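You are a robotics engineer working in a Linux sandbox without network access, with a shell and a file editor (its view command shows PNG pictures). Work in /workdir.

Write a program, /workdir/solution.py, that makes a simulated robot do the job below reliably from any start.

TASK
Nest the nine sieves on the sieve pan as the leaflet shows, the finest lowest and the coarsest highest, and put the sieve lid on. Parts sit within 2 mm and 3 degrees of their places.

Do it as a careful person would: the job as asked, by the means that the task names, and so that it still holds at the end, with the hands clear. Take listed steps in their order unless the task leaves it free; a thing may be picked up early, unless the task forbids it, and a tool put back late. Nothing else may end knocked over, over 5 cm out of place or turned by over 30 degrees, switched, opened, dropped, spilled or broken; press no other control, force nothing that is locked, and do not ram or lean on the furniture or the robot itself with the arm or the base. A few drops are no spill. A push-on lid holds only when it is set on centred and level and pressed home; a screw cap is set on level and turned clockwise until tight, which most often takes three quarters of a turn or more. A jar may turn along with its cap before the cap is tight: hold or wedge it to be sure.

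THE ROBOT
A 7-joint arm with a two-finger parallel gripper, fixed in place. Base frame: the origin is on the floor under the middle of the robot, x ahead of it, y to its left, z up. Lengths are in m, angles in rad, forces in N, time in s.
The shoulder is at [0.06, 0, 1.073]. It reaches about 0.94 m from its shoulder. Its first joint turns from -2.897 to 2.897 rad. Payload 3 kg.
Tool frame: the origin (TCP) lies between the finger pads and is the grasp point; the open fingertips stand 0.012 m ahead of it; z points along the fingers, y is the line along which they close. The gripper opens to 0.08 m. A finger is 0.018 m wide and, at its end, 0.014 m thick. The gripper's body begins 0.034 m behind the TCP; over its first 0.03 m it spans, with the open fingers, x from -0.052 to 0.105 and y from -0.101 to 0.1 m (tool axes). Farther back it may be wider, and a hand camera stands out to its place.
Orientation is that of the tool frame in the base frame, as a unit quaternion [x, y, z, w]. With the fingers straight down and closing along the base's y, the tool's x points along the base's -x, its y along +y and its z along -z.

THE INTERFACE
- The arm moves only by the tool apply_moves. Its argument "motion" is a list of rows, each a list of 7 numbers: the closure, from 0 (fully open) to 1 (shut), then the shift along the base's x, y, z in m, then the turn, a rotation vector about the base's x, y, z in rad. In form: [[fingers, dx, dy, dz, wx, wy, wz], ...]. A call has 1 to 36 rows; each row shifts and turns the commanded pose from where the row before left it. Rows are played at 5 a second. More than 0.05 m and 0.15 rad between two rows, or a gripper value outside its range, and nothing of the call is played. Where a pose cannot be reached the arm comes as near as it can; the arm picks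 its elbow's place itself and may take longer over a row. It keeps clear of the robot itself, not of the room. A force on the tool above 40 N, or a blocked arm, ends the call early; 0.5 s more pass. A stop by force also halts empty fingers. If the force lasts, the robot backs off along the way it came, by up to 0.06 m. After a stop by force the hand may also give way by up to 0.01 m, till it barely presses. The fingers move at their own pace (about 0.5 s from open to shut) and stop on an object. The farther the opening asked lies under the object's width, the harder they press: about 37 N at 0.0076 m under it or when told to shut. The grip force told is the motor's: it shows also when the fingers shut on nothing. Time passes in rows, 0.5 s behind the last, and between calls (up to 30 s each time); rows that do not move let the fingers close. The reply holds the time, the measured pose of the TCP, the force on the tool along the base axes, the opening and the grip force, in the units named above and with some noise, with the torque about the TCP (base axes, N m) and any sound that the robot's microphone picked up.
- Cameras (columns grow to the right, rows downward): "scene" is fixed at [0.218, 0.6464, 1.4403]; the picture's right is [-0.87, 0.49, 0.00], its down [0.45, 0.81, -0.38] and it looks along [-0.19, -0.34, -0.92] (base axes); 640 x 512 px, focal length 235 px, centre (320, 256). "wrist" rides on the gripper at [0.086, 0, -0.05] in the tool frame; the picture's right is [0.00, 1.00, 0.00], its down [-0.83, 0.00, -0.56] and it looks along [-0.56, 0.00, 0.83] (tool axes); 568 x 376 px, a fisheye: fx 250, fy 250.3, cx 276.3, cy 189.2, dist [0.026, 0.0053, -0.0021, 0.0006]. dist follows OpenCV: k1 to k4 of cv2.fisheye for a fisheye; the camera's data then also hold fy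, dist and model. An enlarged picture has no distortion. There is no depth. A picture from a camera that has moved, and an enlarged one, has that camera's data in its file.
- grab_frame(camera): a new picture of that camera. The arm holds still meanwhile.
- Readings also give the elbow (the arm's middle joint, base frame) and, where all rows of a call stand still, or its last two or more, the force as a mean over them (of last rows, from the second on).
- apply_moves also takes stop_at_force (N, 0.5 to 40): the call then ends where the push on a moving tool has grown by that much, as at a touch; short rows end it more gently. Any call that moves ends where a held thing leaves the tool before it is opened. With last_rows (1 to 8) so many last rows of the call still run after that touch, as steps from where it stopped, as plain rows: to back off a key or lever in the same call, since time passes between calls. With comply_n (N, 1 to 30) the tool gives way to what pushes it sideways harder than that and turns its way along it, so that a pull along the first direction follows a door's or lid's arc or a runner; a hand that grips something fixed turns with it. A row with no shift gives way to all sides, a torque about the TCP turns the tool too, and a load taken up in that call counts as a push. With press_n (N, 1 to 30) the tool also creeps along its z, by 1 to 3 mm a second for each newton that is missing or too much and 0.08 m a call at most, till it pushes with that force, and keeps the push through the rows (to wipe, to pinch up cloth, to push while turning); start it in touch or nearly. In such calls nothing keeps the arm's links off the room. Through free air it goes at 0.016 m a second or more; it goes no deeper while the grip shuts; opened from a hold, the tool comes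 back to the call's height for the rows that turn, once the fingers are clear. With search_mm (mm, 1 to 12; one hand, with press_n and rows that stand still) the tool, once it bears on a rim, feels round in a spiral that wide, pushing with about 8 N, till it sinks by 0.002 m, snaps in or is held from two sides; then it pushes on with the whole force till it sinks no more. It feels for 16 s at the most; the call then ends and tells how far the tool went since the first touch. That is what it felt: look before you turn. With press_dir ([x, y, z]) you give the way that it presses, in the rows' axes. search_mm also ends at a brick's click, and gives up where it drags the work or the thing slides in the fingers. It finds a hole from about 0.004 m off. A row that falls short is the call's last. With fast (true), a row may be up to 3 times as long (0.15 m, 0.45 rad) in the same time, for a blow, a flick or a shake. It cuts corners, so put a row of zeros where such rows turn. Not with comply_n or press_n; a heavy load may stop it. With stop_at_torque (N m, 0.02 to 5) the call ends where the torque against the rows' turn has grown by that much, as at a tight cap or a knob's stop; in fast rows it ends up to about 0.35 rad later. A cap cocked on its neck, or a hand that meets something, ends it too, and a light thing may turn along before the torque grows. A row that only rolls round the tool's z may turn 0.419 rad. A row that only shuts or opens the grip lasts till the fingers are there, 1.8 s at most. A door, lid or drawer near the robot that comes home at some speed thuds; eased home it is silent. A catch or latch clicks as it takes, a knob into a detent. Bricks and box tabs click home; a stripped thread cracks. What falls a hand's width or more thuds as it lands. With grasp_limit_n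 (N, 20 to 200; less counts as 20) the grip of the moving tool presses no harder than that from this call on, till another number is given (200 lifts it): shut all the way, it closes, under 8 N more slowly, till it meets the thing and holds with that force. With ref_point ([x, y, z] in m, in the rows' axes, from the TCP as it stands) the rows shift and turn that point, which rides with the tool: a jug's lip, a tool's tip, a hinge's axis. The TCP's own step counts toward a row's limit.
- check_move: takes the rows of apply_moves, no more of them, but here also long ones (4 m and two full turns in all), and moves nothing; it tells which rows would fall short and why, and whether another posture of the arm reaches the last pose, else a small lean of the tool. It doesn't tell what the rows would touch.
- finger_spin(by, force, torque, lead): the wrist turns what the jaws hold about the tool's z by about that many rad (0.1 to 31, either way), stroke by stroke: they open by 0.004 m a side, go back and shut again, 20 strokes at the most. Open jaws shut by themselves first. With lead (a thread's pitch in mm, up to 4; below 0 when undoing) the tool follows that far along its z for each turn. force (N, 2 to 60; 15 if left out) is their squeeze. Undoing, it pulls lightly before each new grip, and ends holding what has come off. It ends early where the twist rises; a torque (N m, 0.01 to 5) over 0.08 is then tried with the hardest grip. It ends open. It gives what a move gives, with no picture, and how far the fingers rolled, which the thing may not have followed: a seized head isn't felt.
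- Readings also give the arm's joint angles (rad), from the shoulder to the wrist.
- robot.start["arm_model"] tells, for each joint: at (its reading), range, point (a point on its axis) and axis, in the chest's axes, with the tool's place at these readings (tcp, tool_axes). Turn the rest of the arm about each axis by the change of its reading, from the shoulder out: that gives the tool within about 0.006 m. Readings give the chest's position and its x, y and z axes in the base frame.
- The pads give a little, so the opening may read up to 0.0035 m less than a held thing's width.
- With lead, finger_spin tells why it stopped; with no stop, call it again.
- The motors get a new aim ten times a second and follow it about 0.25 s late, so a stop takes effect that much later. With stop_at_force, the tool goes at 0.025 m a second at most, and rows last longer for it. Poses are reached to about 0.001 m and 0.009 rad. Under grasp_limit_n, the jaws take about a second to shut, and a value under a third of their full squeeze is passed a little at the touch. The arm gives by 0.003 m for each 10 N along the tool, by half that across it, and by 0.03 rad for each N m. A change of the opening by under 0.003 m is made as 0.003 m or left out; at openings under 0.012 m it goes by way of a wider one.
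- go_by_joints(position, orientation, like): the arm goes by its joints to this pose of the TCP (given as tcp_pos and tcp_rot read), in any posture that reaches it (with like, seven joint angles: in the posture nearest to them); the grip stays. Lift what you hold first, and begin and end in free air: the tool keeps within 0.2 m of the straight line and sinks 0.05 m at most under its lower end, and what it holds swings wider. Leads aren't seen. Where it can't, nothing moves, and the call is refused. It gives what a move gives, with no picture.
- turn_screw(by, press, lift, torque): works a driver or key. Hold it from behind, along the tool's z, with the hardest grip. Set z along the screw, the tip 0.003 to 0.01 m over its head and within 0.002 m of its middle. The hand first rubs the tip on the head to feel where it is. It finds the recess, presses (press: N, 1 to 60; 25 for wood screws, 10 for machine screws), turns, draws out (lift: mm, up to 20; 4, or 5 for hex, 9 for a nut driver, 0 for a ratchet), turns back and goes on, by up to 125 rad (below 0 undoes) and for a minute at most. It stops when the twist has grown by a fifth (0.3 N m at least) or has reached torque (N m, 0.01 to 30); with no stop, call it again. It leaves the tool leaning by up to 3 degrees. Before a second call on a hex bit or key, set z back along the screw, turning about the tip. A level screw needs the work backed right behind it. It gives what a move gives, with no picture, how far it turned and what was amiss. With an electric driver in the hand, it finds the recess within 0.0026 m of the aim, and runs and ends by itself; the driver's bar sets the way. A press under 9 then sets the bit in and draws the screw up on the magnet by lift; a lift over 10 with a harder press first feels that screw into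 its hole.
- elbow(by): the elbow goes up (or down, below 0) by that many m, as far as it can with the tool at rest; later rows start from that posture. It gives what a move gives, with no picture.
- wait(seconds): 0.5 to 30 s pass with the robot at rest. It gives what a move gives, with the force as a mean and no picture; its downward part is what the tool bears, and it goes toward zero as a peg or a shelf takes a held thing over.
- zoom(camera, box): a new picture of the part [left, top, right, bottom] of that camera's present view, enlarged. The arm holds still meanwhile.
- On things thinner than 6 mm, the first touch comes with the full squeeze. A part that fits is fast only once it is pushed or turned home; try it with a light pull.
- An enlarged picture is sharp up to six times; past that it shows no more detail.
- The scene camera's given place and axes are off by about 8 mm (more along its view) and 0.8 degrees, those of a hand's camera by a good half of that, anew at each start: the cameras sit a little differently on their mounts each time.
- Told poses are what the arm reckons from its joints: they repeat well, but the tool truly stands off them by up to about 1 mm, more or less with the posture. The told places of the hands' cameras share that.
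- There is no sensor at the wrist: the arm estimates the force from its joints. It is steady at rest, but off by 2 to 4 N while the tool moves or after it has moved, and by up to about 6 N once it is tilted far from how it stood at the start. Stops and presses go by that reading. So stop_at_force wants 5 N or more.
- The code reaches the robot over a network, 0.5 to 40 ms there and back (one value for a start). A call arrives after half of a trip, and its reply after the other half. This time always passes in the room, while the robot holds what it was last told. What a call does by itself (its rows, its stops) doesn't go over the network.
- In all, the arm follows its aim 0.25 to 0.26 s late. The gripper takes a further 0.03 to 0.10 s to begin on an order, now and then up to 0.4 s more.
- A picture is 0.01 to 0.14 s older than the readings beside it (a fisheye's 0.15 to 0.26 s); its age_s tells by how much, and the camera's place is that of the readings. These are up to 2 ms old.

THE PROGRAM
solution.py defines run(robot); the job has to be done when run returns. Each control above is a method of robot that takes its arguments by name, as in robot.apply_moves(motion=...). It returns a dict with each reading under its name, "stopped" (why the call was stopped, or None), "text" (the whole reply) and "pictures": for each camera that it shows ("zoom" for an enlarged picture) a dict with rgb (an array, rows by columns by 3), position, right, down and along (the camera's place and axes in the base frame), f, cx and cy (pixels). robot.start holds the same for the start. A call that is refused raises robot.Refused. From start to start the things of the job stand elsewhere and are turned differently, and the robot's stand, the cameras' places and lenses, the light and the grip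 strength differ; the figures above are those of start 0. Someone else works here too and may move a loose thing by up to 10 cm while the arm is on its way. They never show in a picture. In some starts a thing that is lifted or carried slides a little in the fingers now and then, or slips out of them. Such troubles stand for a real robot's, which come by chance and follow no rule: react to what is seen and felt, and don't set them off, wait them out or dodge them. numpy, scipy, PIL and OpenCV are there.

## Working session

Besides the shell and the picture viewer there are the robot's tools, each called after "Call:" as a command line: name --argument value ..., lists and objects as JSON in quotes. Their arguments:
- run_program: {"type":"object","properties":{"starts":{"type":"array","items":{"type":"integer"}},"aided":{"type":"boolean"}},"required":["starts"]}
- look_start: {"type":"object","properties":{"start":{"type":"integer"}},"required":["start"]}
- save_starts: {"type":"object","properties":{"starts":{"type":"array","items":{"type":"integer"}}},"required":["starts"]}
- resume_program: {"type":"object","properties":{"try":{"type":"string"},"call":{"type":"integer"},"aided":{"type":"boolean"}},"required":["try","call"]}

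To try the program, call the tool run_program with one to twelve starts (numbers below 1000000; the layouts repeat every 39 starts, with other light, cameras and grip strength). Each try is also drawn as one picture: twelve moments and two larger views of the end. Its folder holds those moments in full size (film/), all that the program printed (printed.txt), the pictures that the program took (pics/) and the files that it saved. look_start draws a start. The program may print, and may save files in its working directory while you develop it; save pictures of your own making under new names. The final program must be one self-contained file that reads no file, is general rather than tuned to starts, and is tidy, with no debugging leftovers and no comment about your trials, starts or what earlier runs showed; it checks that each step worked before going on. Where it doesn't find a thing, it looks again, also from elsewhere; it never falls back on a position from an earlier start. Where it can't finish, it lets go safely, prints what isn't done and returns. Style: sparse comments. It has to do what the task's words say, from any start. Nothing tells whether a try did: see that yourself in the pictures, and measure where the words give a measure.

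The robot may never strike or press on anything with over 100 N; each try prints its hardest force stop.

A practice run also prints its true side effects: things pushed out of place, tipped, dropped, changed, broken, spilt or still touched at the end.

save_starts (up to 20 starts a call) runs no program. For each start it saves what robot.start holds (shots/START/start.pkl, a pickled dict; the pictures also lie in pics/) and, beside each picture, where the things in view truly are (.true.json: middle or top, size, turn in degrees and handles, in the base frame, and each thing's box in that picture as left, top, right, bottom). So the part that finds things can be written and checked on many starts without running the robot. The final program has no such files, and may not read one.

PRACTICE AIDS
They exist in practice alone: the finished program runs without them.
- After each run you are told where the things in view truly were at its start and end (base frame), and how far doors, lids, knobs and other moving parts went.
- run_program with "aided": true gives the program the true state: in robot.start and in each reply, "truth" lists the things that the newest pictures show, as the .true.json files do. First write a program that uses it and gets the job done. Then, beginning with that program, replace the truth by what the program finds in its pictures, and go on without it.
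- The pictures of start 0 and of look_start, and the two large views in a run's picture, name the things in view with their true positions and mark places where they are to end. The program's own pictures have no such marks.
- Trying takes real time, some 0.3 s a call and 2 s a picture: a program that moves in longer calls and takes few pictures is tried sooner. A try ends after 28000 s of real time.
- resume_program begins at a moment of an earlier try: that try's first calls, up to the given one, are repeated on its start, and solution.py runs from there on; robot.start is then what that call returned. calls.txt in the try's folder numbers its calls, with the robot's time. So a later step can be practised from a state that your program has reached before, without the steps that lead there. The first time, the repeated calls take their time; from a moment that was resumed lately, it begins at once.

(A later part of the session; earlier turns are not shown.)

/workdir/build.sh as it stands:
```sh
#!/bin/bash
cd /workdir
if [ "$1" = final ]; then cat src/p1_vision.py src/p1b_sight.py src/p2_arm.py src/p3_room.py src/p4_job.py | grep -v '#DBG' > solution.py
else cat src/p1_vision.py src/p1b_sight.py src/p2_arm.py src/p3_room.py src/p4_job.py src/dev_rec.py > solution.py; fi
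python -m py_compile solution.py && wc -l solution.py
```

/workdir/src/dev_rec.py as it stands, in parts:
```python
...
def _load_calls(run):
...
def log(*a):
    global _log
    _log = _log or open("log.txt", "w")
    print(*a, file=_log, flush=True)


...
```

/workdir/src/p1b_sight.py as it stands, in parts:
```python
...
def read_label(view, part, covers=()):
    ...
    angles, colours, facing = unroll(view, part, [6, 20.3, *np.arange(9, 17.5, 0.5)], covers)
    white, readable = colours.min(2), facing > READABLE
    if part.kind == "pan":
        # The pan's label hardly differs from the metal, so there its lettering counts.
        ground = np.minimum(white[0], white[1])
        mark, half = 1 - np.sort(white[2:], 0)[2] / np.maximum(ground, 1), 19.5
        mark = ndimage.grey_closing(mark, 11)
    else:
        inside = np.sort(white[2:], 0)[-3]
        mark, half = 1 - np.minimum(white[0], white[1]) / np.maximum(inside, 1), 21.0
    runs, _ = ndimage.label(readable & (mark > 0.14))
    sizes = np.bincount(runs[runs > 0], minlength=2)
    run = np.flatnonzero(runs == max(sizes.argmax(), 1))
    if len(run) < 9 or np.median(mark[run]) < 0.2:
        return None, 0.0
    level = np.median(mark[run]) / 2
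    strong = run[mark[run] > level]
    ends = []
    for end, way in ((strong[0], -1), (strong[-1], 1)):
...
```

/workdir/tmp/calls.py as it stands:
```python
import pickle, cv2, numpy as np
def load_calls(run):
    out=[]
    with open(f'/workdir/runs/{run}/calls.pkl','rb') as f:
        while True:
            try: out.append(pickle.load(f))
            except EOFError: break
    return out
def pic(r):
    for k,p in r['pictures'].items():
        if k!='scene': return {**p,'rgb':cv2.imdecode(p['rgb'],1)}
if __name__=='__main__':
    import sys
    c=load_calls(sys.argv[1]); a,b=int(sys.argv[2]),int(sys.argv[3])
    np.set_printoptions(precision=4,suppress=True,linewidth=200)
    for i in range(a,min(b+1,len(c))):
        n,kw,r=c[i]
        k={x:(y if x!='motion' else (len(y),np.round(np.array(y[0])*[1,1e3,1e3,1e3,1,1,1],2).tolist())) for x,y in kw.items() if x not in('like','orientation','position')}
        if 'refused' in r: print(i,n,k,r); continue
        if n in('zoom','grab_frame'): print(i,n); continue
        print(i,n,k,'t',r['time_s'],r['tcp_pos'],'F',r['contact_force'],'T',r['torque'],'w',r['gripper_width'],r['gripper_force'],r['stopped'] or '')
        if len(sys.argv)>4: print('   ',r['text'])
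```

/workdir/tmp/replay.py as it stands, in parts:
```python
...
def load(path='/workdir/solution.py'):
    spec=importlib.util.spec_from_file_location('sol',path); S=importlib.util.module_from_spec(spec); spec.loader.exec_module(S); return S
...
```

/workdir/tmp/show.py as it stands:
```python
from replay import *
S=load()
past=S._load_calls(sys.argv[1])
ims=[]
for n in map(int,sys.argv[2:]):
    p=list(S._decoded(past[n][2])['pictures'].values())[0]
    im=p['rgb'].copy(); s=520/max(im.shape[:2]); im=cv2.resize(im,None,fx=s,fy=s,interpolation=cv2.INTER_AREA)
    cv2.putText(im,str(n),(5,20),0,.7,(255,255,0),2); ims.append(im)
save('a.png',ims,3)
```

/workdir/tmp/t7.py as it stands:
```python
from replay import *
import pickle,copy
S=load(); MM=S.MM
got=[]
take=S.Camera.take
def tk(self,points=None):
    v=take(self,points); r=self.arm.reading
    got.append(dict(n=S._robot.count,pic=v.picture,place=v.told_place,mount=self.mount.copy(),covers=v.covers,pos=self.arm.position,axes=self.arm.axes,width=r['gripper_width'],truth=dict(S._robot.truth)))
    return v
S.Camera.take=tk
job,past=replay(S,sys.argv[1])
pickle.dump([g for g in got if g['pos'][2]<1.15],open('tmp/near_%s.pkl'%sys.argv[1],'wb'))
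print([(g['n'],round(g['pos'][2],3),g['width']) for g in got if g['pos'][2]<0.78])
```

View /workdir/tmp/a.png

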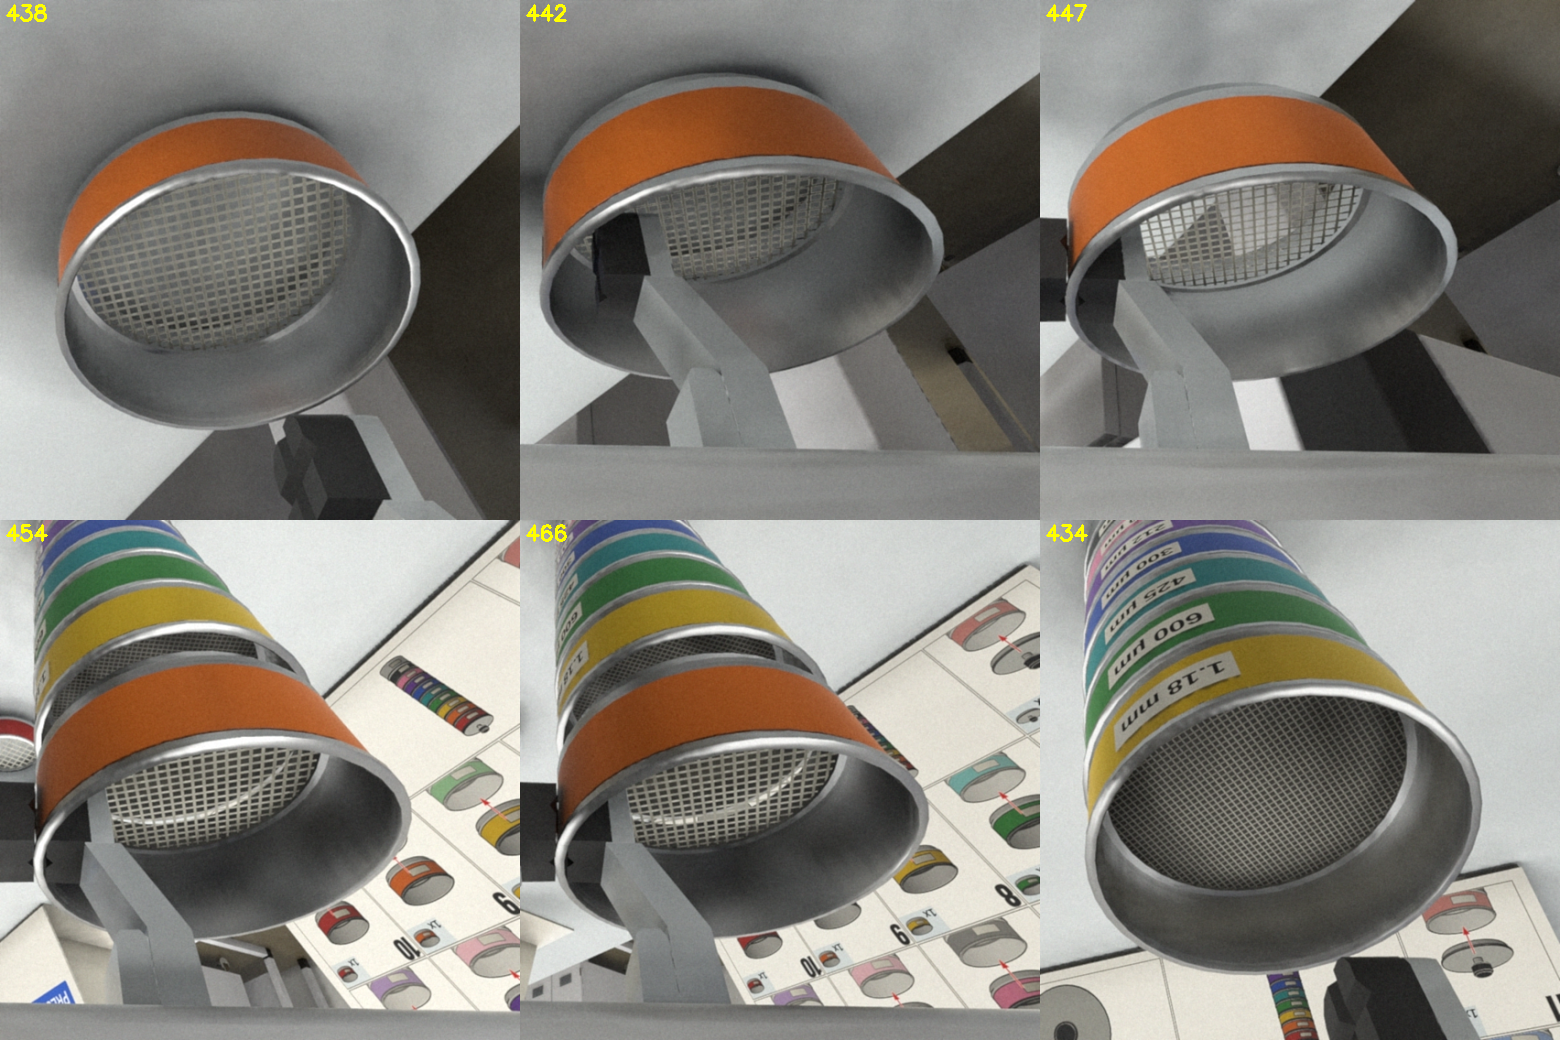

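```bash
cd /workdir && python - <<'EOF'
p='src/p1b_sight.py'
s=open(p).read()
s=s.replace('''        inside = np.sort(white[2:], 0)[-3]
        mark, half = 1 - np.minimum(white[0], white[1]) / np.maximum(inside, 1), 21.0
''','''        inside, brightness = (np.sort(shade[2:], 0)[-3] for shade in (white, colours.max(2)))
        mark, half = (inside - np.minimum(white[0], white[1])) / (brightness + 5), 21.0
''')
open(p,'w').write(s)
EOF
python tmp/t7.py 017_start15 2>&1 | tail -2;  python tmp/calls.py 017_start15 79 118 | grep zoom | tr '\n' ' '; python tmp/calls.py 017_start15 230 269 | grep zoom | tr '\n' ' '; python tmp/show.py 017_start15 100 103 109 256 259 262
```

```text
[(119, np.float64(0.768), 0.0241), (225, np.float64(0.766), 0.0238), (248, np.float64(0.766), 0.0237), (279, np.float64(0.767), 0.0241), (306, np.float64(0.767), 0.0243), (332, np.float64(0.768), 0.0237), (361, np.float64(0.766), 0.0243), (388, np.float64(0.766), 0.0241), (415, np.float64(0.767), 0.0241), (442, np.float64(0.768), 0.0239), (560, np.float64(0.767), 0.0242), (587, np.float64(0.767), 0.0241), (614, np.float64(0.767), 0.0438)]
79 zoom 82 zoom 91 zoom 94 zoom 97 zoom 100 zoom 103 zoom 106 zoom 109 zoom 112 zoom 115 zoom 230 zoom 233 zoom 241 zoom 244 zoom 248 zoom 253 zoom 256 zoom 259 zoom 262 zoom 269 zoom 
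```

View /workdir/tmp/a.png

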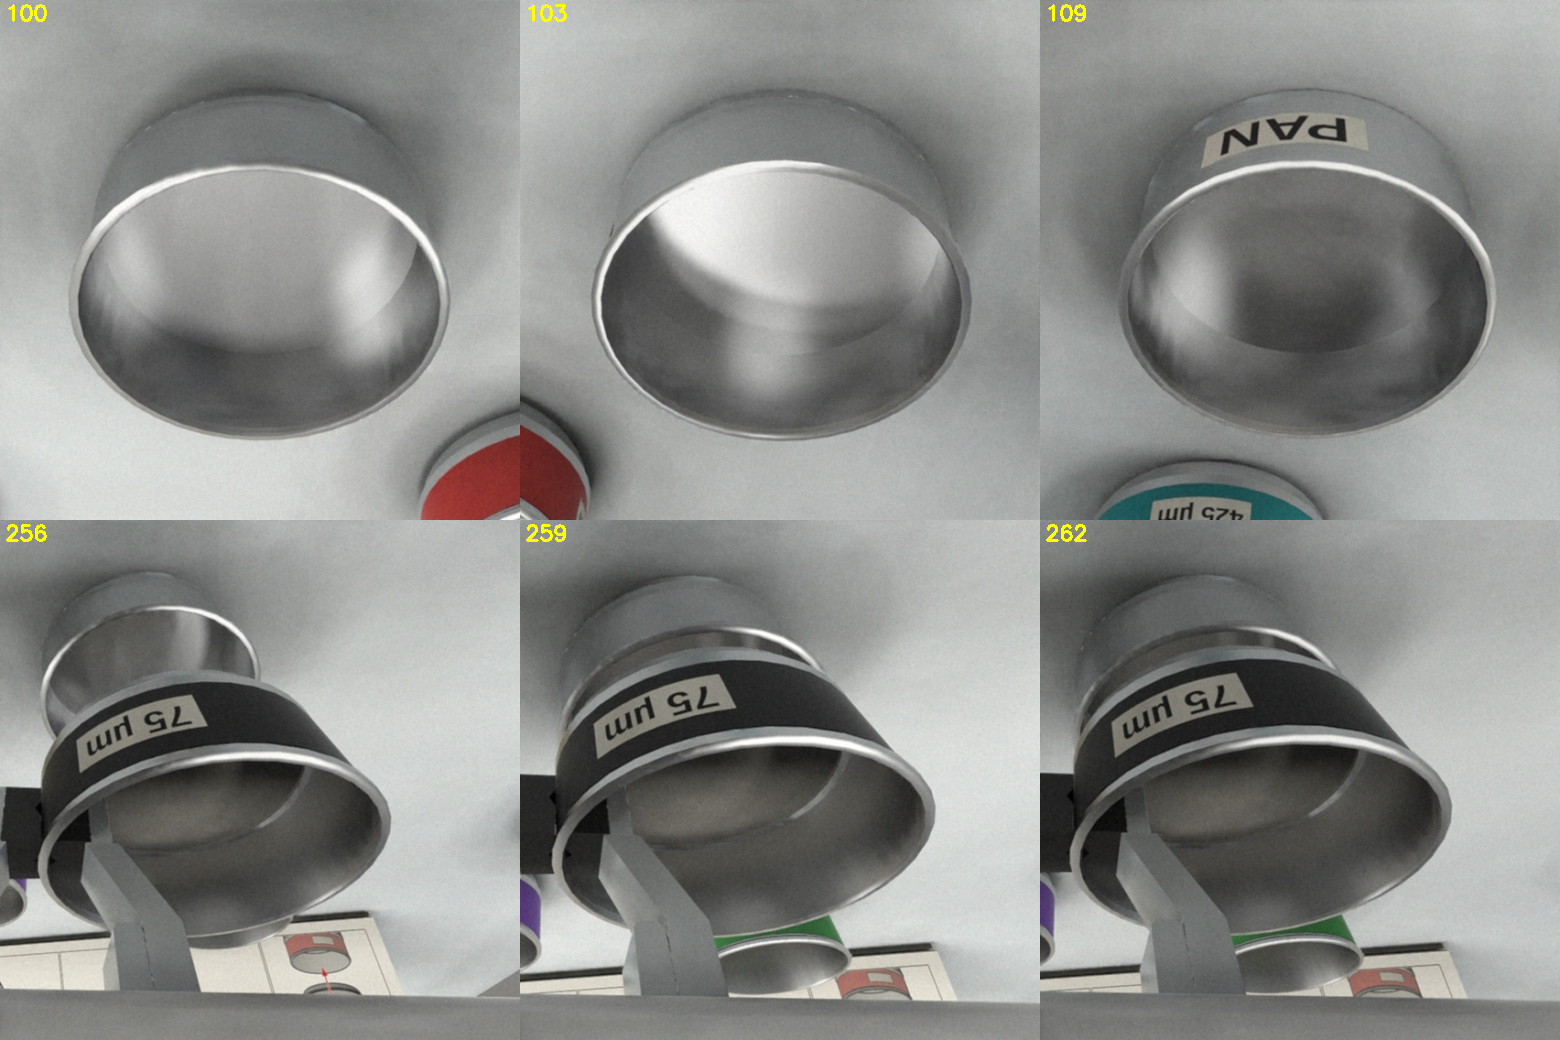

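```bash
cd /workdir && ./build.sh && cat > tmp/sum.sh <<'EOF'
#!/bin/bash
for d in /workdir/runs/$1*; do echo "== $(basename $d) $(head -c 200 $d/printed.txt | tr '\n' ' ')"; grep -E "^(calibrated|TROUBLE|VERDICT)|  shift|pressed" $d/log.txt | cut -c1-250; done
EOF
chmod +x tmp/sum.sh
```

```text
1442 solution.py
```

Call:
run_program --starts '[0,1,2,4,6,7]' --aided true

```text
start 0: the program ran to its end; ended at 601 s after 579 calls; force stops 0; side effects: none; picture: runs/018_start0/film.png
truly, at the start (base frame, m): sieve pan middle [0.233, 0.502, 0.755], turned 167.0 degrees; black sieve middle [0.637, 0.249, 0.756], turned -61.0 degrees; pink sieve middle [0.328, 0.399, 0.756], turned 168.0 degrees; purple sieve middle [0.672, 0.408, 0.756], turned 23.0 degrees; blue sieve middle [0.307, 0.821, 0.756], turned 174.0 degrees; teal sieve middle [0.407, 0.285, 0.756], turned 114.0 degrees; green sieve middle [0.333, 0.592, 0.756], turned 58.0 degrees; yellow sieve middle [0.537, 0.449, 0.756], turned -74.0 degrees; orange sieve middle [0.163, 0.61, 0.756], turned 115.0 degrees; red sieve middle [0.438, 0.535, 0.756], turned 139.0 degrees; sieve lid middle [0.539, 0.194, 0.754], turned 40.0 degrees
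truly, at the end (base frame, m): sieve pan middle [0.233, 0.502, 0.755], turned 167.0 degrees; black sieve middle [0.234, 0.502, 0.779], turned -13.0 degrees; pink sieve middle [0.233, 0.503, 0.805], turned 167.0 degrees; purple sieve middle [0.233, 0.503, 0.831], turned -13.0 degrees; blue sieve middle [0.233, 0.503, 0.857], turned -13.0 degrees; teal sieve middle [0.233, 0.504, 0.883], turned 167.0 degrees; green sieve middle [0.233, 0.504, 0.909], turned 167.0 degrees; yellow sieve middle [0.234, 0.503, 0.935], turned -14.0 degrees; orange sieve middle [0.234, 0.503, 0.961], turned 167.0 degrees; red sieve middle [0.234, 0.503, 0.987], turned 167.0 degrees; sieve lid middle [0.233, 0.503, 1.011], turned 98.0 degrees

start 1: the program ran to its end; ended at 567 s after 599 calls; force stops 0; side effects: none; picture: runs/018_start1/film.png
truly, at the start (base frame, m): sieve pan middle [0.45, 0.398, 0.755], turned -12.0 degrees; black sieve middle [0.715, 0.162, 0.756], turned -65.0 degrees; pink sieve middle [0.385, 0.523, 0.756], turned -148.0 degrees; purple sieve middle [0.727, 0.333, 0.756], turned -24.0 degrees; blue sieve middle [0.419, 0.722, 0.756], turned 35.0 degrees; teal sieve middle [0.518, 0.206, 0.756], turned -44.0 degrees; green sieve middle [0.619, 0.459, 0.756], turned 4.0 degrees; yellow sieve middle [0.579, 0.287, 0.756], turned -130.0 degrees; orange sieve middle [0.221, 0.535, 0.756], turned -159.0 degrees; red sieve middle [0.417, 0.261, 0.756], turned 149.0 degrees; sieve lid middle [0.625, 0.074, 0.754], turned 16.0 degrees
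truly, at the end (base frame, m): sieve pan middle [0.451, 0.398, 0.755], turned -12.0 degrees; black sieve middle [0.451, 0.398, 0.779], turned -12.0 degrees; pink sieve middle [0.451, 0.398, 0.805], turned -12.0 degrees; purple sieve middle [0.451, 0.398, 0.831], turned -12.0 degrees; blue sieve middle [0.45, 0.399, 0.857], turned -12.0 degrees; teal sieve middle [0.45, 0.399, 0.883], turned -12.0 degrees; green sieve middle [0.451, 0.399, 0.909], turned -12.0 degrees; yellow sieve middle [0.451, 0.398, 0.935], turned 167.0 degrees; orange sieve middle [0.451, 0.398, 0.961], turned 167.0 degrees; red sieve middle [0.45, 0.398, 0.987], turned 168.0 degrees; sieve lid middle [0.45, 0.398, 1.011], turned 47.0 degrees
truly, parts that move: height gauge probe slides from 0 (shut) to 75 (open) mm: 0 at the start, 0 to 0 on the way, 0 at the end

start 2: the program ran to its end; ended at 628 s after 642 calls; force stops 0; side effects: none; picture: runs/018_start2/film.png
truly, at the start (base frame, m): sieve pan middle [0.354, 0.578, 0.755], turned -154.0 degrees; black sieve middle [0.584, 0.312, 0.756], turned -4.0 degrees; pink sieve middle [0.246, 0.381, 0.756], turned 133.0 degrees; purple sieve middle [0.492, 0.496, 0.756], turned 133.0 degrees; blue sieve middle [0.171, 0.744, 0.756], turned 130.0 degrees; teal sieve middle [0.325, 0.298, 0.756], turned -156.0 degrees; green sieve middle [0.299, 0.706, 0.756], turned -35.0 degrees; yellow sieve middle [0.427, 0.395, 0.756], turned 140.0 degrees; orange sieve middle [0.058, 0.664, 0.756], turned 168.0 degrees; red sieve middle [0.149, 0.563, 0.756], turned -38.0 degrees; sieve lid middle [0.478, 0.217, 0.754], turned 62.0 degrees
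truly, at the end (base frame, m): sieve pan middle [0.354, 0.579, 0.755], turned -154.0 degrees; black sieve middle [0.353, 0.58, 0.779], turned 26.0 degrees; pink sieve middle [0.353, 0.579, 0.805], turned -155.0 degrees; purple sieve middle [0.353, 0.579, 0.831], turned -155.0 degrees; blue sieve middle [0.354, 0.579, 0.857], turned -154.0 degrees; teal sieve middle [0.354, 0.58, 0.883], turned -154.0 degrees; green sieve middle [0.354, 0.58, 0.909], turned 25.0 degrees; yellow sieve middle [0.354, 0.579, 0.935], turned 25.0 degrees; orange sieve middle [0.354, 0.579, 0.961], turned -155.0 degrees; red sieve middle [0.354, 0.579, 0.987], turned 26.0 degrees; sieve lid middle [0.353, 0.58, 1.011], turned 124.0 degrees; sieve leaflet middle [0.573, 0.691, 0.873], turned -39.0 degrees

start 4: the program ran to its end; ended at 484 s after 450 calls; force stops 0; side effects: none; picture: runs/018_start4/film.png
truly, at the start (base frame, m): sieve pan middle [0.418, 0.565, 0.755], turned -45.0 degrees; black sieve middle [0.644, 0.423, 0.756], turned 91.0 degrees; pink sieve middle [0.494, 0.457, 0.756], turned 137.0 degrees; purple sieve middle [0.585, 0.546, 0.756], turned 58.0 degrees; blue sieve middle [0.292, 0.843, 0.756], turned 45.0 degrees; teal sieve middle [0.396, 0.368, 0.756], turned -34.0 degrees; green sieve middle [0.454, 0.674, 0.756], turned 47.0 degrees; yellow sieve middle [0.326, 0.479, 0.756], turned 33.0 degrees; orange sieve middle [0.265, 0.703, 0.756], turned 114.0 degrees; red sieve middle [0.217, 0.575, 0.756], turned -165.0 degrees; sieve lid middle [0.505, 0.267, 0.754], turned -174.0 degrees; blue lead middle [0.696, 0.054, 0.743]
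truly, at the end (base frame, m): sieve pan middle [0.418, 0.566, 0.755], turned -45.0 degrees; black sieve middle [0.418, 0.566, 0.779], turned 135.0 degrees; pink sieve middle [0.418, 0.566, 0.805], turned 134.0 degrees; purple sieve middle [0.418, 0.565, 0.831], turned 134.0 degrees; blue sieve middle [0.418, 0.566, 0.857], turned -46.0 degrees; teal sieve middle [0.418, 0.565, 0.883], turned -46.0 degrees; green sieve middle [0.418, 0.565, 0.909], turned -46.0 degrees; yellow sieve middle [0.418, 0.565, 0.935], turned -46.0 degrees; orange sieve middle [0.418, 0.565, 0.961], turned 135.0 degrees; red sieve middle [0.418, 0.565, 0.987], turned 135.0 degrees; sieve lid middle [0.418, 0.565, 1.011], turned -144.0 degrees; sieve leaflet middle [0.575, 0.85, 0.873], turned -52.0 degrees

start 6: the program ran to its end; ended at 424 s after 401 calls; force stops 0; side effects: none; picture: runs/018_start6/film.png
truly, at the start (base frame, m): sieve pan middle [0.411, 0.513, 0.755], turned -144.0 degrees; black sieve middle [0.577, 0.39, 0.756], turned 42.0 degrees; pink sieve middle [0.089, 0.489, 0.756], turned -137.0 degrees; purple sieve middle [0.554, 0.26, 0.756], turned -30.0 degrees; blue sieve middle [0.231, 0.735, 0.756], turned -153.0 degrees; teal sieve middle [0.41, 0.351, 0.756], turned 126.0 degrees; green sieve middle [0.322, 0.581, 0.756], turned 143.0 degrees; yellow sieve middle [0.26, 0.425, 0.756], turned 81.0 degrees; orange sieve middle [0.073, 0.676, 0.756], turned 37.0 degrees; red sieve middle [0.164, 0.582, 0.756], turned 25.0 degrees; sieve lid middle [0.446, 0.198, 0.754], turned 165.0 degrees
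truly, at the end (base frame, m): sieve pan middle [0.411, 0.514, 0.755], turned -144.0 degrees; black sieve middle [0.412, 0.514, 0.779], turned -145.0 degrees; pink sieve middle [0.412, 0.514, 0.805], turned -145.0 degrees; purple sieve middle [0.412, 0.514, 0.831], turned 35.0 degrees; blue sieve middle [0.413, 0.514, 0.857], turned -143.0 degrees; teal sieve middle [0.413, 0.514, 0.883], turned 36.0 degrees; green sieve middle [0.412, 0.514, 0.909], turned -144.0 degrees; yellow sieve middle [0.412, 0.515, 0.935], turned 35.0 degrees; orange sieve middle [0.412, 0.514, 0.961], turned 35.0 degrees; red sieve middle [0.412, 0.515, 0.987], turned 35.0 degrees; sieve lid middle [0.412, 0.515, 1.011], turned -165.0 degrees; sieve leaflet middle [0.494, 0.761, 0.873], turned -38.0 degrees

start 7: the program ran to its end; ended at 577 s after 741 calls; force stops 0; side effects: none; picture: runs/018_start7/film.png
truly, at the start (base frame, m): sieve pan middle [0.43, 0.413, 0.755], turned 58.0 degrees; black sieve middle [0.639, 0.246, 0.756], turned -57.0 degrees; pink sieve middle [0.266, 0.461, 0.756], turned -42.0 degrees; purple sieve middle [0.623, 0.412, 0.756], turned -16.0 degrees; blue sieve middle [0.439, 0.791, 0.756], turned -159.0 degrees; teal sieve middle [0.316, 0.325, 0.756], turned -140.0 degrees; green sieve middle [0.498, 0.564, 0.756], turned -156.0 degrees; yellow sieve middle [0.466, 0.27, 0.756], turned 82.0 degrees; orange sieve middle [0.213, 0.565, 0.756], turned -47.0 degrees; red sieve middle [0.352, 0.521, 0.756], turned -52.0 degrees; sieve lid middle [0.548, 0.177, 0.754], turned -61.0 degrees; blue lead middle [0.731, -0.052, 0.743]; yellow lead middle [0.791, 0.008, 0.743]; blue plug middle [0.798, -0.149, 0.747], turned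 46.0 degrees; blue plug middle [0.828, -0.119, 0.747], turned -136.0 degrees
truly, at the end (base frame, m): 
truly, parts that move: height gauge probe slides from 0 (shut) to 75 (open) mm: 0 at the start, 0 to 0 on the way, 0 at the end
Not done: the green sieve is not to be seen
```

```bash
cd /workdir; tmp/sum.sh 018
```

```text
== 018_start0 
calibrated bench 739.9 mount [-9.89  2.18  0.72 -7.39  0.28  1.65]
  shift blue gap 9 [130.   57.3  20. ]
  shift green gap 25 [  0.  -57.3   0. ]
  shift orange gap 25 [  0.  -57.3   0. ]
  pressed [ 0.43  0.46 -0.95] True [0.3, -0.3, 0.1]
  pressed [ 0.2   0.43 -0.86] True [-0.6, -1.1, 2.5]
  pressed [-0.34  0.05 -1.13] True [0.1, -1.8, 1.9]
  pressed [ 0.02  0.38 -0.07] True [-0.5, 0.3, 2.7]
  pressed [0.83 0.24 0.08] True [1.2, -0.6, 3.2]
TROUBLE the fingers have lost the part call 444 at [0.46 0.5  0.82]
  pressed [ 0.24  1.04 -0.58] False [-1.1, -3.9, 24.7]
VERDICT xy [[1, 0], [0, 1], [0, 1], [0, 1], [0, 2], [0, 2], [1, 1], [1, 1], [1, 1], [0, 1]] dz [0, 0, 0, 0, 0, 0, 0, 0, 0, 0] tilt [0, 0, 0, 0, 0, 0, 0, 0, 0, 0, 0] yaw [0, 0, 0, 0, 0, 0, -1, 0, 0]
== 018_start1 
calibrated bench 740.4 mount [ 4.77  1.77  9.38 10.79  0.75 -5.26]
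  shift blue gap 17 [150.   57.3  10. ]
  pressed [ 0.02  0.29 -1.46] True [-1.1, 0.9, 1.5]
  pressed [ 0.76  0.27 -1.46] True [-0.5, -0.4, 1.8]
TROUBLE the red sieve is not where it was call 356 at [0.39 0.24 0.84]
  shift red gap 14 [90.  57.3 20. ]
TROUBLE there is no clear way for the arm call 449 at [0.36 0.32 0.82]
  pressed [ 0.16  0.23 -1.28] False [-4.4, -3.3, 23.2]
VERDICT xy [[0, 0], [0, 0], [0, 0], [-1, 1], [-1, 1], [0, 1], [0, 0], [0, 0], [-1, 0], [-1, 0]] dz [0, 0, 0, 0, 0, 0, 0, 0, 0, 0] tilt [0, 0, 0, 0, 0, 0, 0, 0, 0, 0, 0] yaw [0, 0, 0, 0, 0, 0, -1, -1, 0]
== 018_start2 
calibrated bench 740.0 mount [-2.57  2.05  3.23 -5.76 -4.86  3.45]
  shift green gap 23 [  0.  -57.3   0. ]
  pressed [-0.32  0.57 -1.36] True [0.7, -1.1, 2.7]
TROUBLE the blue sieve is not where it was call 231 at [0.2  0.72 0.82]
  pressed [ 0.03  0.31 -1.52] True [1.9, -0.6, 0.1]
  pressed [-0.34  1.13 -1.25] True [0.1, -0.5, 1.3]
TROUBLE the lid cannot be brought over the stack call 530 at [0.35 0.58 1.04]
  pressed [ 0.47  0.93 -0.73] False [-1.5, -4.6, 19.8]
VERDICT xy [[-1, 1], [-1, 0], [-1, 0], [0, 0], [0, 1], [0, 1], [0, 0], [0, 0], [0, 0], [-1, 1]] dz [0, 0, 0, 0, 0, 0, 0, 0, 0, 0] tilt [0, 0, 0, 0, 0, 0, 0, 0, 0, 0, 0] yaw [0, -1, -1, 0, 0, -1, -1, -1, 0]
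== 018_start4 
calibrated bench 739.6 mount [ 6.41 -4.15 -3.55 -6.25 -0.44 -2.77]
  shift blue gap 9 [240.   57.3 -28. ]
  shift green gap 16 [  0.  -57.3   0. ]
  shift green gap 25 [240.  -57.3   0. ]
  pressed [ 0.59  0.7  -1.18] True [1.3, 0.8, 2.0]
  pressed [ 0.07  0.35 -1.38] False [-0.7, -0.4, 17.6]
VERDICT xy [[0, 0], [0, 0], [0, -1], [0, 0], [0, -1], [0, -1], [0, -1], [0, -1], [0, -1], [0, -1]] dz [0, 0, 0, 0, 0, 0, 0, 0, 0, 0] tilt [0, 0, 0, 0, 0, 0, 0, 0, 0, 0, 0] yaw [0, -1, -1, -1, -1, -1, -1, 0, 0]
== 018_start6 
calibrated bench 739.5 mount [ 0.94 -0.26 -0.29  0.66 -3.96  4.79]
  shift green gap 25 [  0.  -57.3   0. ]
  pressed [-0.21 -0.15 -0.87] False [-1.6, -3.3, 21.3]
VERDICT xy [[1, 0], [1, 0], [1, 0], [2, 0], [2, 0], [1, 0], [1, 1], [1, 0], [1, 1], [1, 1]] dz [0, 0, 0, 0, 0, 0, 0, 0, 0, 0] tilt [0, 0, 0, 0, 0, 0, 0, 0, 0, 0, 0] yaw [-1, -1, -1, 1, 0, 0, -1, -1, -1]
== 018_start7 Not done: the green sieve is not to be seen 
calibrated bench 740.2 mount [-0.03 -2.38 -9.95  7.14 -2.13  1.45]
  shift blue gap 8 [210.   57.3 -28. ]
  shift red gap 25 [  0.  -57.3   0. ]
  pressed [ 0.63  0.29 -0.34] True [0.0, -1.0, 2.9]
  pressed [ 0.26  0.59 -0.57] True [-0.2, -1.0, 0.9]
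  pressed [ 0.37  0.59 -0.25] True [0.0, -0.3, 1.5]
  pressed [0.08 1.19 0.15] True [-1.2, -0.8, 3.2]
  pressed [ 0.08  1.22 -1.13] True [-0.7, -1.2, 0.6]
TROUBLE the fingers have lost the part call 355 at [0.53 0.54 0.95]
TROUBLE the green sieve is not to be seen call 434 at [0.49 0.18 1.2 ]
TROUBLE the green sieve is not to be seen call 511 at [0.55 0.12 1.2 ]
TROUBLE the green sieve is not to be seen call 589 at [0.45 0.21 1.2 ]
TROUBLE the green sieve is not to be seen call 665 at [0.49 0.18 1.2 ]
TROUBLE the green sieve is not to be seen call 741 at [0.55 0.12 1.2 ]
```

```bash
cd /workdir && python tmp/calls.py 018_start7 345 368 | cut -c1-190; python - <<'EOF'
import sys; sys.path.insert(0,'/workdir/tmp')
from replay import *
S=load(); past=S._load_calls('018_start7')
print(past[355][2]['text'][:700])
last=None
for n,(name,kw,r) in enumerate(past):
    for t in r.get('truth') or []:
        if t['name']=='green sieve' and n>340:
            k=(t['centre'],t['tilt'],t['foot_top_z'])
            if k!=last: print(n,t); last=k
EOF
```

```text
345 apply_moves {'motion': (1, [0.7, -0.24, -1.12, -12.59, 0.0, -0.0, 0.0])} t 362.5 [0.5366, 0.5581, 0.8039] F [-0.9, -0.9, 0.9] T [0.1, -0.06, -0.04] w 0.0238 0.1 
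346 apply_moves {'motion': (10, [0.7, 0.02, 0.02, -3.73, 0.0, -0.0, -0.0]), 'stop_at_force': 8} t 365.0 [0.5367, 0.5583, 0.767] F [0.2, 0.4, 0.6] T [-0.01, 0.14, -0.06] w 0.0238 0.0 
347 wait {'seconds': 0.5} t 366.0 [0.5367, 0.5581, 0.7668] F [0.1, -0.1, 0.3] T [0.02, 0.14, -0.06] w 0.0238 0.0 
348 zoom
349 apply_moves {'motion': (2, [1.0, 0.0, 0.0, 0.0, 0.0, 0.0, 0.0])} t 367.2 [0.5367, 0.5581, 0.767] F [-0.7, 1.0, 1.1] T [-0.02, 0.17, -0.02] w 0.003 24.9 
350 apply_moves {'motion': (3, [1.0, 0.0, 0.0, 3.33, -0.0, 0.0, -0.0])} t 368.3 [0.5366, 0.5575, 0.7762] F [0.2, 0.1, -0.7] T [0.06, 0.04, -0.14] w 0.003 25.2 
351 apply_moves {'motion': (3, [1.0, 0.05, 0.26, 13.47, 0.0, 0.0, -0.0])} t 369.4 [0.5373, 0.5586, 0.8166] F [0.0, 0.0, -1.7] T [-0.03, 0.05, 0.0] w 0.003 24.8 
352 wait {'seconds': 0.5} t 370.4 [0.5374, 0.5588, 0.8165] F [0.5, -0.1, -1.5] T [-0.02, 0.07, 0.01] w 0.003 25.6 
353 zoom
354 go_by_joints {} t 371.6 [0.5384, 0.5583, 0.9354] F [-0.2, 0.6, -2.8] T [-0.11, 0.07, 0.03] w 0.003 25.0 
355 go_by_joints {} t 372.8 [0.529, 0.5374, 0.946] F [-0.4, -0.7, -0.2] T [0.19, 0.0, -0.03] w 0.0 19.4 the held thing left the tool; the commanded pose is now the measured one
356 apply_moves {'motion': (2, [0.7, 0.0, 0.0, 0.0, 0.0, 0.0, 0.0])} t 373.9 [0.5278, 0.5373, 0.9438] F [1.0, -0.2, 1.1] T [0.09, 0.28, -0.04] w 0.0241 0.1 
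357 apply_moves {'motion': (3, [0.7, 0.0, 0.0, 16.67, 0.0, 0.0, 0.0])} t 375.0 [0.5279, 0.5375, 0.9928] F [0.4, -0.7, 0.2] T [0.13, 0.15, 0.07] w 0.0241 0.1 
358 apply_moves {'motion': (2, [0.0, 0.0, 0.0, 0.0, 0.0, 0.0, 0.0])} t 376.3 [0.5279, 0.5375, 0.9931] F [0.6, -0.4, 0.6] T [0.12, 0.16, 0.06] w 0.0795 0.0 
359 go_by_joints {} t 379.4 [0.2533, 0.4219, 1.2003] F [0.1, 0.3, 1.3] T [0.03, 0.1, 0.04] w 0.0795 0.1 
360 apply_moves {'motion': (2, [0.0, -0.39, 25.14, -0.05, -0.0, 0.0, -0.0])} t 380.3 [0.2526, 0.473, 1.2007] F [-0.7, -0.4, 0.8] T [0.12, 0.1, -0.02] w 0.0795 0.1 
361 wait {'seconds': 0.5} t 381.3 [0.2527, 0.4726, 1.2003] F [-0.7, 0.2, 0.6] T [0.0, 0.12, 0.03] w 0.0795 0.0 
362 grab_frame
363 apply_moves {'motion': (2, [0.0, -24.67, -25.62, -0.05, 0.0, -0.0, 0.0])} t 382.2 [0.2033, 0.4211, 1.1995] F [0.7, -0.6, 0.6] T [0.08, 0.2, -0.05] w 0.0795 0.1 
364 wait {'seconds': 0.5} t 383.2 [0.2032, 0.421, 1.1999] F [-0.5, -0.4, 0.7] T [0.05, 0.13, -0.09] w 0.0795 0.1 
365 grab_frame
366 apply_moves {'motion': (2, [0.0, 25.08, 0.6, 0.15, 0.0, -0.0, 0.0])} t 384.2 [0.2536, 0.4225, 1.2004] F [1.1, -0.5, 0.6] T [0.06, 0.15, -0.06] w 0.0795 0.0 
367 wait {'seconds': 0.5} t 385.2 [0.2532, 0.4226, 1.2] F [0.3, 0.0, -0.1] T [-0.01, 0.14, -0.08] w 0.0795 0.1 
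368 grab_frame
time_s: 372.8
tcp_pos: [0.529, 0.5374, 0.946]
tcp_rot: [-0.683, 0.73, 0.0, 0.003]
contact_force: [-0.4, -0.7, -0.2]
torque: [0.19, 0.0, -0.03]
gripper_width: 0.0
gripper_force: 19.4
joint angles: [0.845, 0.628, 0.01, 1.485, -0.007, 1.021, -0.648]
elbow: [0.227, 0.189, 1.28]
chest position: [0.0001, -0.0, 1.0731]
chest axes: [[1.0, 0.0, 0.0], [0.0, 1.0, 0.0], [0.0, 0.0, 1.0]]
heard: thud
stopped: the held thing left the tool; the commanded pose is now the measured one
341 {'name': 'green sieve', 'centre': [0.498, 0.564, 0.756], 'size': [0.081, 0.08, 0.033], 'yaw': -156.0, 'tilt': 0, 'foot_top_z': [0.74, 0.773]}
349 {'name': 'green sieve', 'centre': [0.499, 0.563, 0.757], 'size': [0.081, 0.08, 0.033], 'yaw': -154.0, 'tilt': 0, 'foot_top_z': [0.74, 0.773]}
350 {'name': 'green sieve', 'centre': [0.499, 0.563, 0.765], 'size': [0.081, 0.08, 0.033], 'yaw': -154.0, 'tilt': 1, 'foot_top_z': [0.748, 0.783]}
351 {'name': 'green sieve', 'centre': [0.499, 0.564, 0.806], 'size': [0.081, 0.08, 0.033], 'yaw': -155.0, 'tilt': 1, 'foot_top_z': [0.789, 0.823]}
354 {'name': 'green sieve', 'centre': [0.5, 0.564, 0.925], 'size': [0.081, 0.08, 0.033], 'yaw': -155.0, 'tilt': 1, 'foot_top_z': [0.908, 0.942]}
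355 {'name': 'green sieve', 'centre': [0.457, 0.629, 0.757], 'size': [0.081, 0.08, 0.033], 'yaw': -156.0, 'tilt': 180, 'foot_top_z': [0.74, 0.773]}
```

View /workdir/runs/018_start7/film.png

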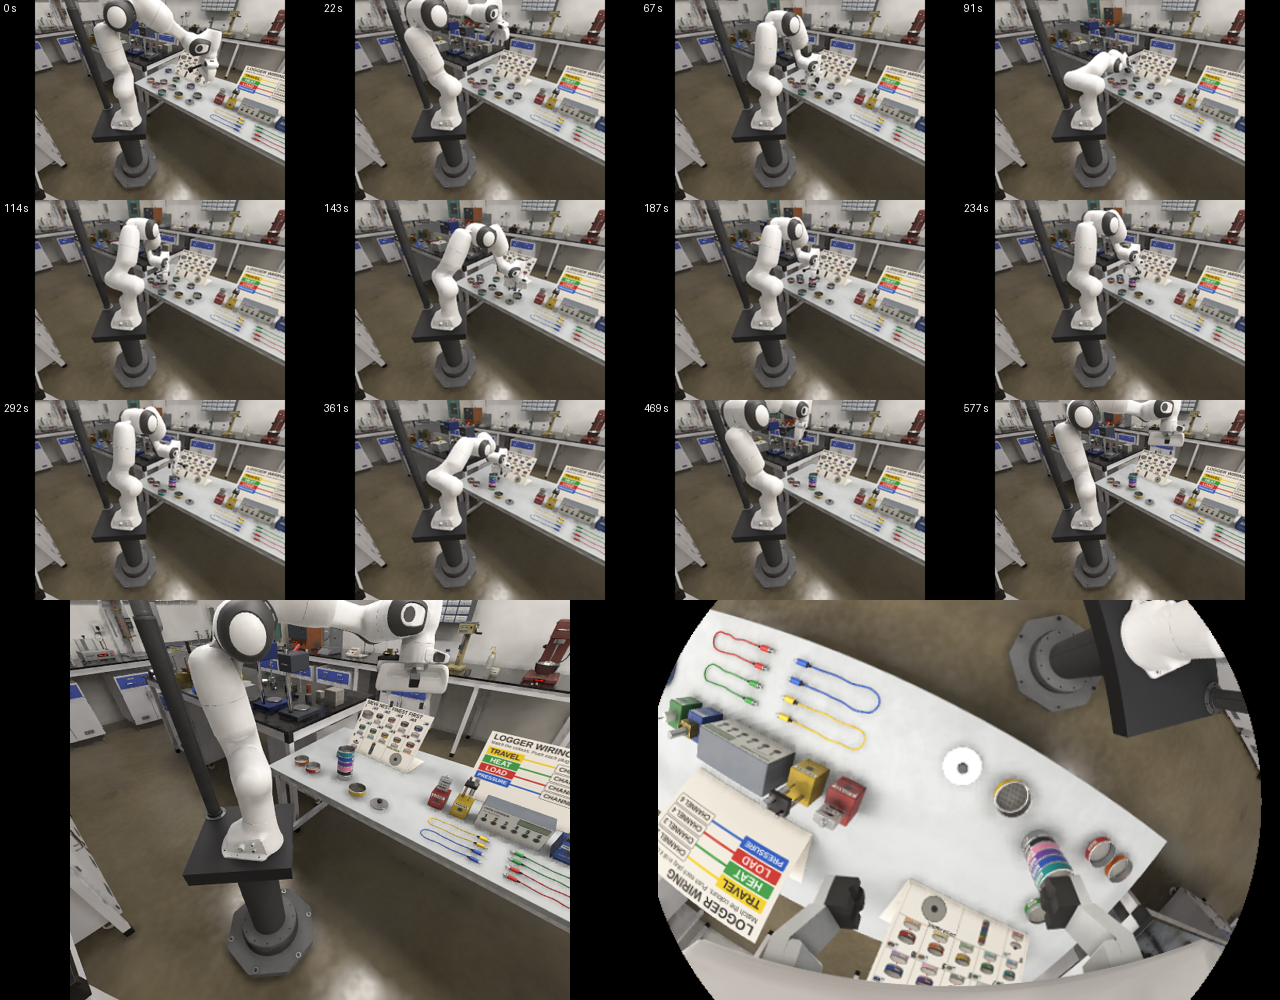

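```bash
cd /workdir && grep -B22 "lid cannot" runs/018_start2/log.txt | cut -c1-200; echo; grep -E "INSPECT|pressed|lowered" runs/018_start0/log.txt | cut -c1-210; echo; grep -B8 -A3 "no clear way" runs/018_start1/log.txt | cut -c1-200
```

```text
  plan lid options 31 gap 25 140.0 1.0
  measure lid sup 0.94 moved [-0.09  0.13 -0.32] lean [0.17 0.6 ] label False | true 740-769 tilt 0 err [ 0.2 -0.4]
  grip 0.0204 44.1 miss [-0.81 -0.63 -0.18]
  held sup 0.75 in tool [ 0.62 -0.03 16.28] lean [-0.27 -0.24] label change False | true 790-819 tilt 0 err [ 0.4 -0. ]
  held sup 0.68 in tool [ 0.55 -0.05 16.32] lean [-0.18 -0.16] label change False | true 1032-1062 tilt 0 err [-0.   0.4]
  stack sup 0.93 [-0.06  0.18 -0.22] | true 971-1004 tilt 0 err [-0.6 -0.2]
  miss [ -1.35   1.21 -35.45] lean [0.06 0.06] spin 0.0
  held sup 0.69 in tool [ 0.58 -0.03 16.3 ] lean [-0.22 -0.23] label change False | true 1008-1037 tilt 0 err [0.1 0.5]
  stack sup 0.93 [0.1  0.23 0.28] | true 971-1004 tilt 0 err [-0.5  0. ]
  miss [  1.63  -0.66 -10.68] lean [0.1  0.02] spin 0.0
  held sup 0.69 in tool [ 0.88  0.05 16.06] lean [5.32 0.31] label change False | true 1008-1037 tilt 0 err [ 0.5 -0.1]
  stack sup 0.92 [ 0.2  -0.12 -0.05] | true 971-1004 tilt 0 err [-0.3 -0.1]
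  miss [ -0.55  -0.15 -10.58] lean [1.58 5.4 ] spin 0.0
  held sup 0.67 in tool [ 0.57 -0.08 16.29] lean [-0.2  -0.06] label change False | true 1004-1042 tilt 5 err [1.4 0.3]
  stack sup 0.95 [-0.22  0.09 -0.17] | true 971-1004 tilt 0 err [-0.5 -0. ]
  miss [  0.35  -0.48 -11.15] lean [-1.35 -5.48] spin 0.0
  held sup 0.67 in tool [ 0.81  0.08 16.11] lean [5.35 0.26] label change False | true 1008-1038 tilt 0 err [ 0.6 -0.6]
  stack sup 0.92 [-0.11 -0.09  0.22] | true 971-1004 tilt 0 err [-0.6 -0.1]
  miss [  0.08   0.31 -11.29] lean [1.07 5.36] spin 0.0
  held sup 0.69 in tool [ 0.55 -0.09 16.29] lean [-0.15  0.05] label change False | true 1004-1042 tilt 5 err [ 1.  -0.2]
  stack sup 0.95 [ 0.31 -0.   -0.04] | true 971-1004 tilt 0 err [-0.3 -0.1]
  miss [ -0.02  -0.05 -11.08] lean [-1.35 -5.45] spin 0.0
TROUBLE the lid cannot be brought over the stack call 530 at [0.35 0.58 1.04]

  lowered [ 0.43 -0.3   0.99] True [-0.8, -0.5, 1.5] [0.03, -0.17, 0.01]
  INSPECT sup 1.00 offset [ 0.33  0.48 -0.03] drift [0.33 0.48] lean [-1.11 -0.17] turn 0.1 q 0.42 | true 763-798 tilt 1 err [-1.   0.9] lab 0.0
  pressed [ 0.43  0.46 -0.95] True [0.3, -0.3, 0.1]
  INSPECT sup 0.93 offset [ 0.89  0.77 -0.7 ] drift [0.89 0.77] lean [ 0.02 -0.04] turn 0.5 q 0.19 | true 763-796 tilt 0 err [-0.5  0.2] lab -0.5
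  lowered [0.61 0.2  0.27] True [0.1, -0.4, 1.1] [0.09, -0.02, 0.06]
  INSPECT sup 1.00 offset [-0.1   0.1   0.19] drift [0.36 0.49] lean [-0.04 -0.02] turn 0.1 q 0.42 | true 789-822 tilt 0 err [-0.6  0.5] lab 0.1
  lowered [-0.66  0.22  0.77] True [-0.6, 0.3, 2.1] [0.13, 0.06, -0.09]
  INSPECT sup 1.00 offset [-0.23  0.04  0.64] drift [0.13 0.53] lean [-0.51  1.01] turn 0.0 q 0.42 | true 815-850 tilt 1 err [-1.1  0.7] lab -0.0
  pressed [ 0.2   0.43 -0.86] True [-0.6, -1.1, 2.5]
  INSPECT sup 1.00 offset [-0.44 -0.24 -0.18] drift [-0.08  0.25] lean [-0.   -0.06] turn 0.5 q 0.19 | true 815-848 tilt 0 err [-1.1  0.3] lab 0.4
  lowered [-0.37  0.79  0.2 ] False [-1.4, -2.7, 7.4] [0.06, -0.09, 0.04]
  INSPECT sup 1.00 offset [-0.17  0.36  0.12] drift [-0.25  0.61] lean [ 0.07 -0.02] turn 0.0 q 0.36 | true 841-874 tilt 0 err [-1.2 -0.2] lab -0.0
  lowered [-0.45  0.82  0.12] True [-1.0, -0.5, 0.7] [0.1, -0.1, -0.05]
  INSPECT sup 0.99 offset [ 0.03  0.35 -0.23] drift [-0.23  0.96] lean [0.04 0.03] turn 0.2 q 0.33 | true 867-900 tilt 0 err [-0.3  0.2] lab 0.1
  lowered [-0.36 -0.32  1.41] True [-0.6, 0.4, 1.5] [0.04, 0.1, 0.05]
  INSPECT sup 0.99 offset [-0.01 -0.24  0.91] drift [-0.24  0.72] lean [-1.17  0.08] turn 0.1 q 0.36 | true 893-928 tilt 1 err [-0.7  0.9] lab -0.1
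  pressed [-0.34  0.05 -1.13] True [0.1, -1.8, 1.9]
  INSPECT sup 0.98 offset [ 0.03 -0.36  0.02] drift [-0.2  0.6] lean [0.   0.03] turn 0.5 q 0.29 | true 893-926 tilt 0 err [-0.8 -0.4] lab -0.6
  lowered [0.43 0.09 1.05] False [-1.6, -1.9, 6.5] [-0.05, -0.35, -0.08]
  INSPECT sup 1.00 offset [ 0.21 -0.19  1.08] drift [0.01 0.41] lean [-0.3  -1.18] turn 0.5 q 0.34 | true 919-954 tilt 1 err [-1.1 -0.5] lab -0.6
  pressed [ 0.02  0.38 -0.07] True [-0.5, 0.3, 2.7]
  INSPECT sup 0.95 offset [ 0.25 -0.09  0.87] drift [0.05 0.51] lean [-0.33 -1.16] turn 0.5 q 0.17 | true 919-954 tilt 1 err [-0.9 -0.1] lab 0.5
  pressed [0.83 0.24 0.08] True [1.2, -0.6, 3.2]
  INSPECT sup 0.98 offset [ 0.44 -0.17 -0.35] drift [0.24 0.43] lean [-0.05  0.02] turn 0.7 q 0.16 | true 919-952 tilt 0 err [-0.1 -0. ] lab 0.3
  lowered [ 0.54 -0.07  1.58] False [-0.8, -2.9, 8.7] [-0.11, 0.18, 0.01]
  INSPECT sup 0.99 offset [ 0.1  -0.44 -0.11] drift [ 0.34 -0.01] lean [-0.02 -0.01] turn 0.3 q 0.22 | true 945-978 tilt 0 err [-1.4 -0.7] lab -0.3
  lowered [0.17 0.05 0.31] False [-0.7, -1.1, 5.2] [0.24, 0.01, -0.05]
  INSPECT sup 0.97 offset [-0.18  0.18 -0.22] drift [0.16 0.17] lean [ 0.02 -0.02] turn 0.2 q 0.39 | true 971-1004 tilt 0 err [-0.7 -0.3] lab -0.3
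  lowered [ 0.32 -0.06 -0.57] True [-1.0, 0.4, 2.7] [-0.05, -0.17, 0.06]
  INSPECT sup 0.92 offset [ 0.13 -0.2  -0.77] drift [ 0.29 -0.03] lean [0.49 0.38] turn 0.0 q 0.00 | true 997-1026 tilt 0 err [-0.  -0.9]
  pressed [ 0.24  1.04 -0.58] False [-1.1, -3.9, 24.7]
  INSPECT sup 0.96 offset [-0.02 -0.13 -0.56] drift [0.14 0.04] lean [0.53 0.34] turn 0.0 q 0.00 | true 997-1026 tilt 0 err [ 0.1 -0.6]

STEP red t 407.2 call 434
  measure red sup 0.96 moved [-0.14  0.46  0.14] lean [ 0.05 -0.01] label -120.1 q 0.49 | true 740-773 tilt 0 err [ 0.2 -0.1] lab -0.1
  plan red options 0 gap 0 0.0 -1.0
  shift red gap 14 [90.  57.3 20. ]
  to [0.61 0.21 0.77] ease 0.88
  measure red sup 0.95 moved [-0.03 -0.26  0.03] lean [0.05 0.02] label -120.1 q 0.54 | true 740-773 tilt 0 err [ 0.2 -0.4] lab -0.1
  grip 0.0032 23.4 miss [-0.11  0.76  0.13]
  held sup 0.94 in tool [ -3.36 -38.75  -6.38] lean [-19.84  -0.79] label change 1.2 q 0.77 | true 789-824 tilt 1 err [0.5 0.1] lab -0.6
TROUBLE there is no clear way for the arm call 449 at [0.36 0.32 0.82]
STEP red t 435.5 call 450
  held sup 0.95 in tool [ -3.35 -38.81  -6.11] lean [-20.04  -1.07] label change 0.1 q 0.77 | true 789-823 tilt 0 err [0.1 0.5] lab -0.5
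  put down [-0.62  0.13  0.22] [-0.8, -1.0, 1.3]
```

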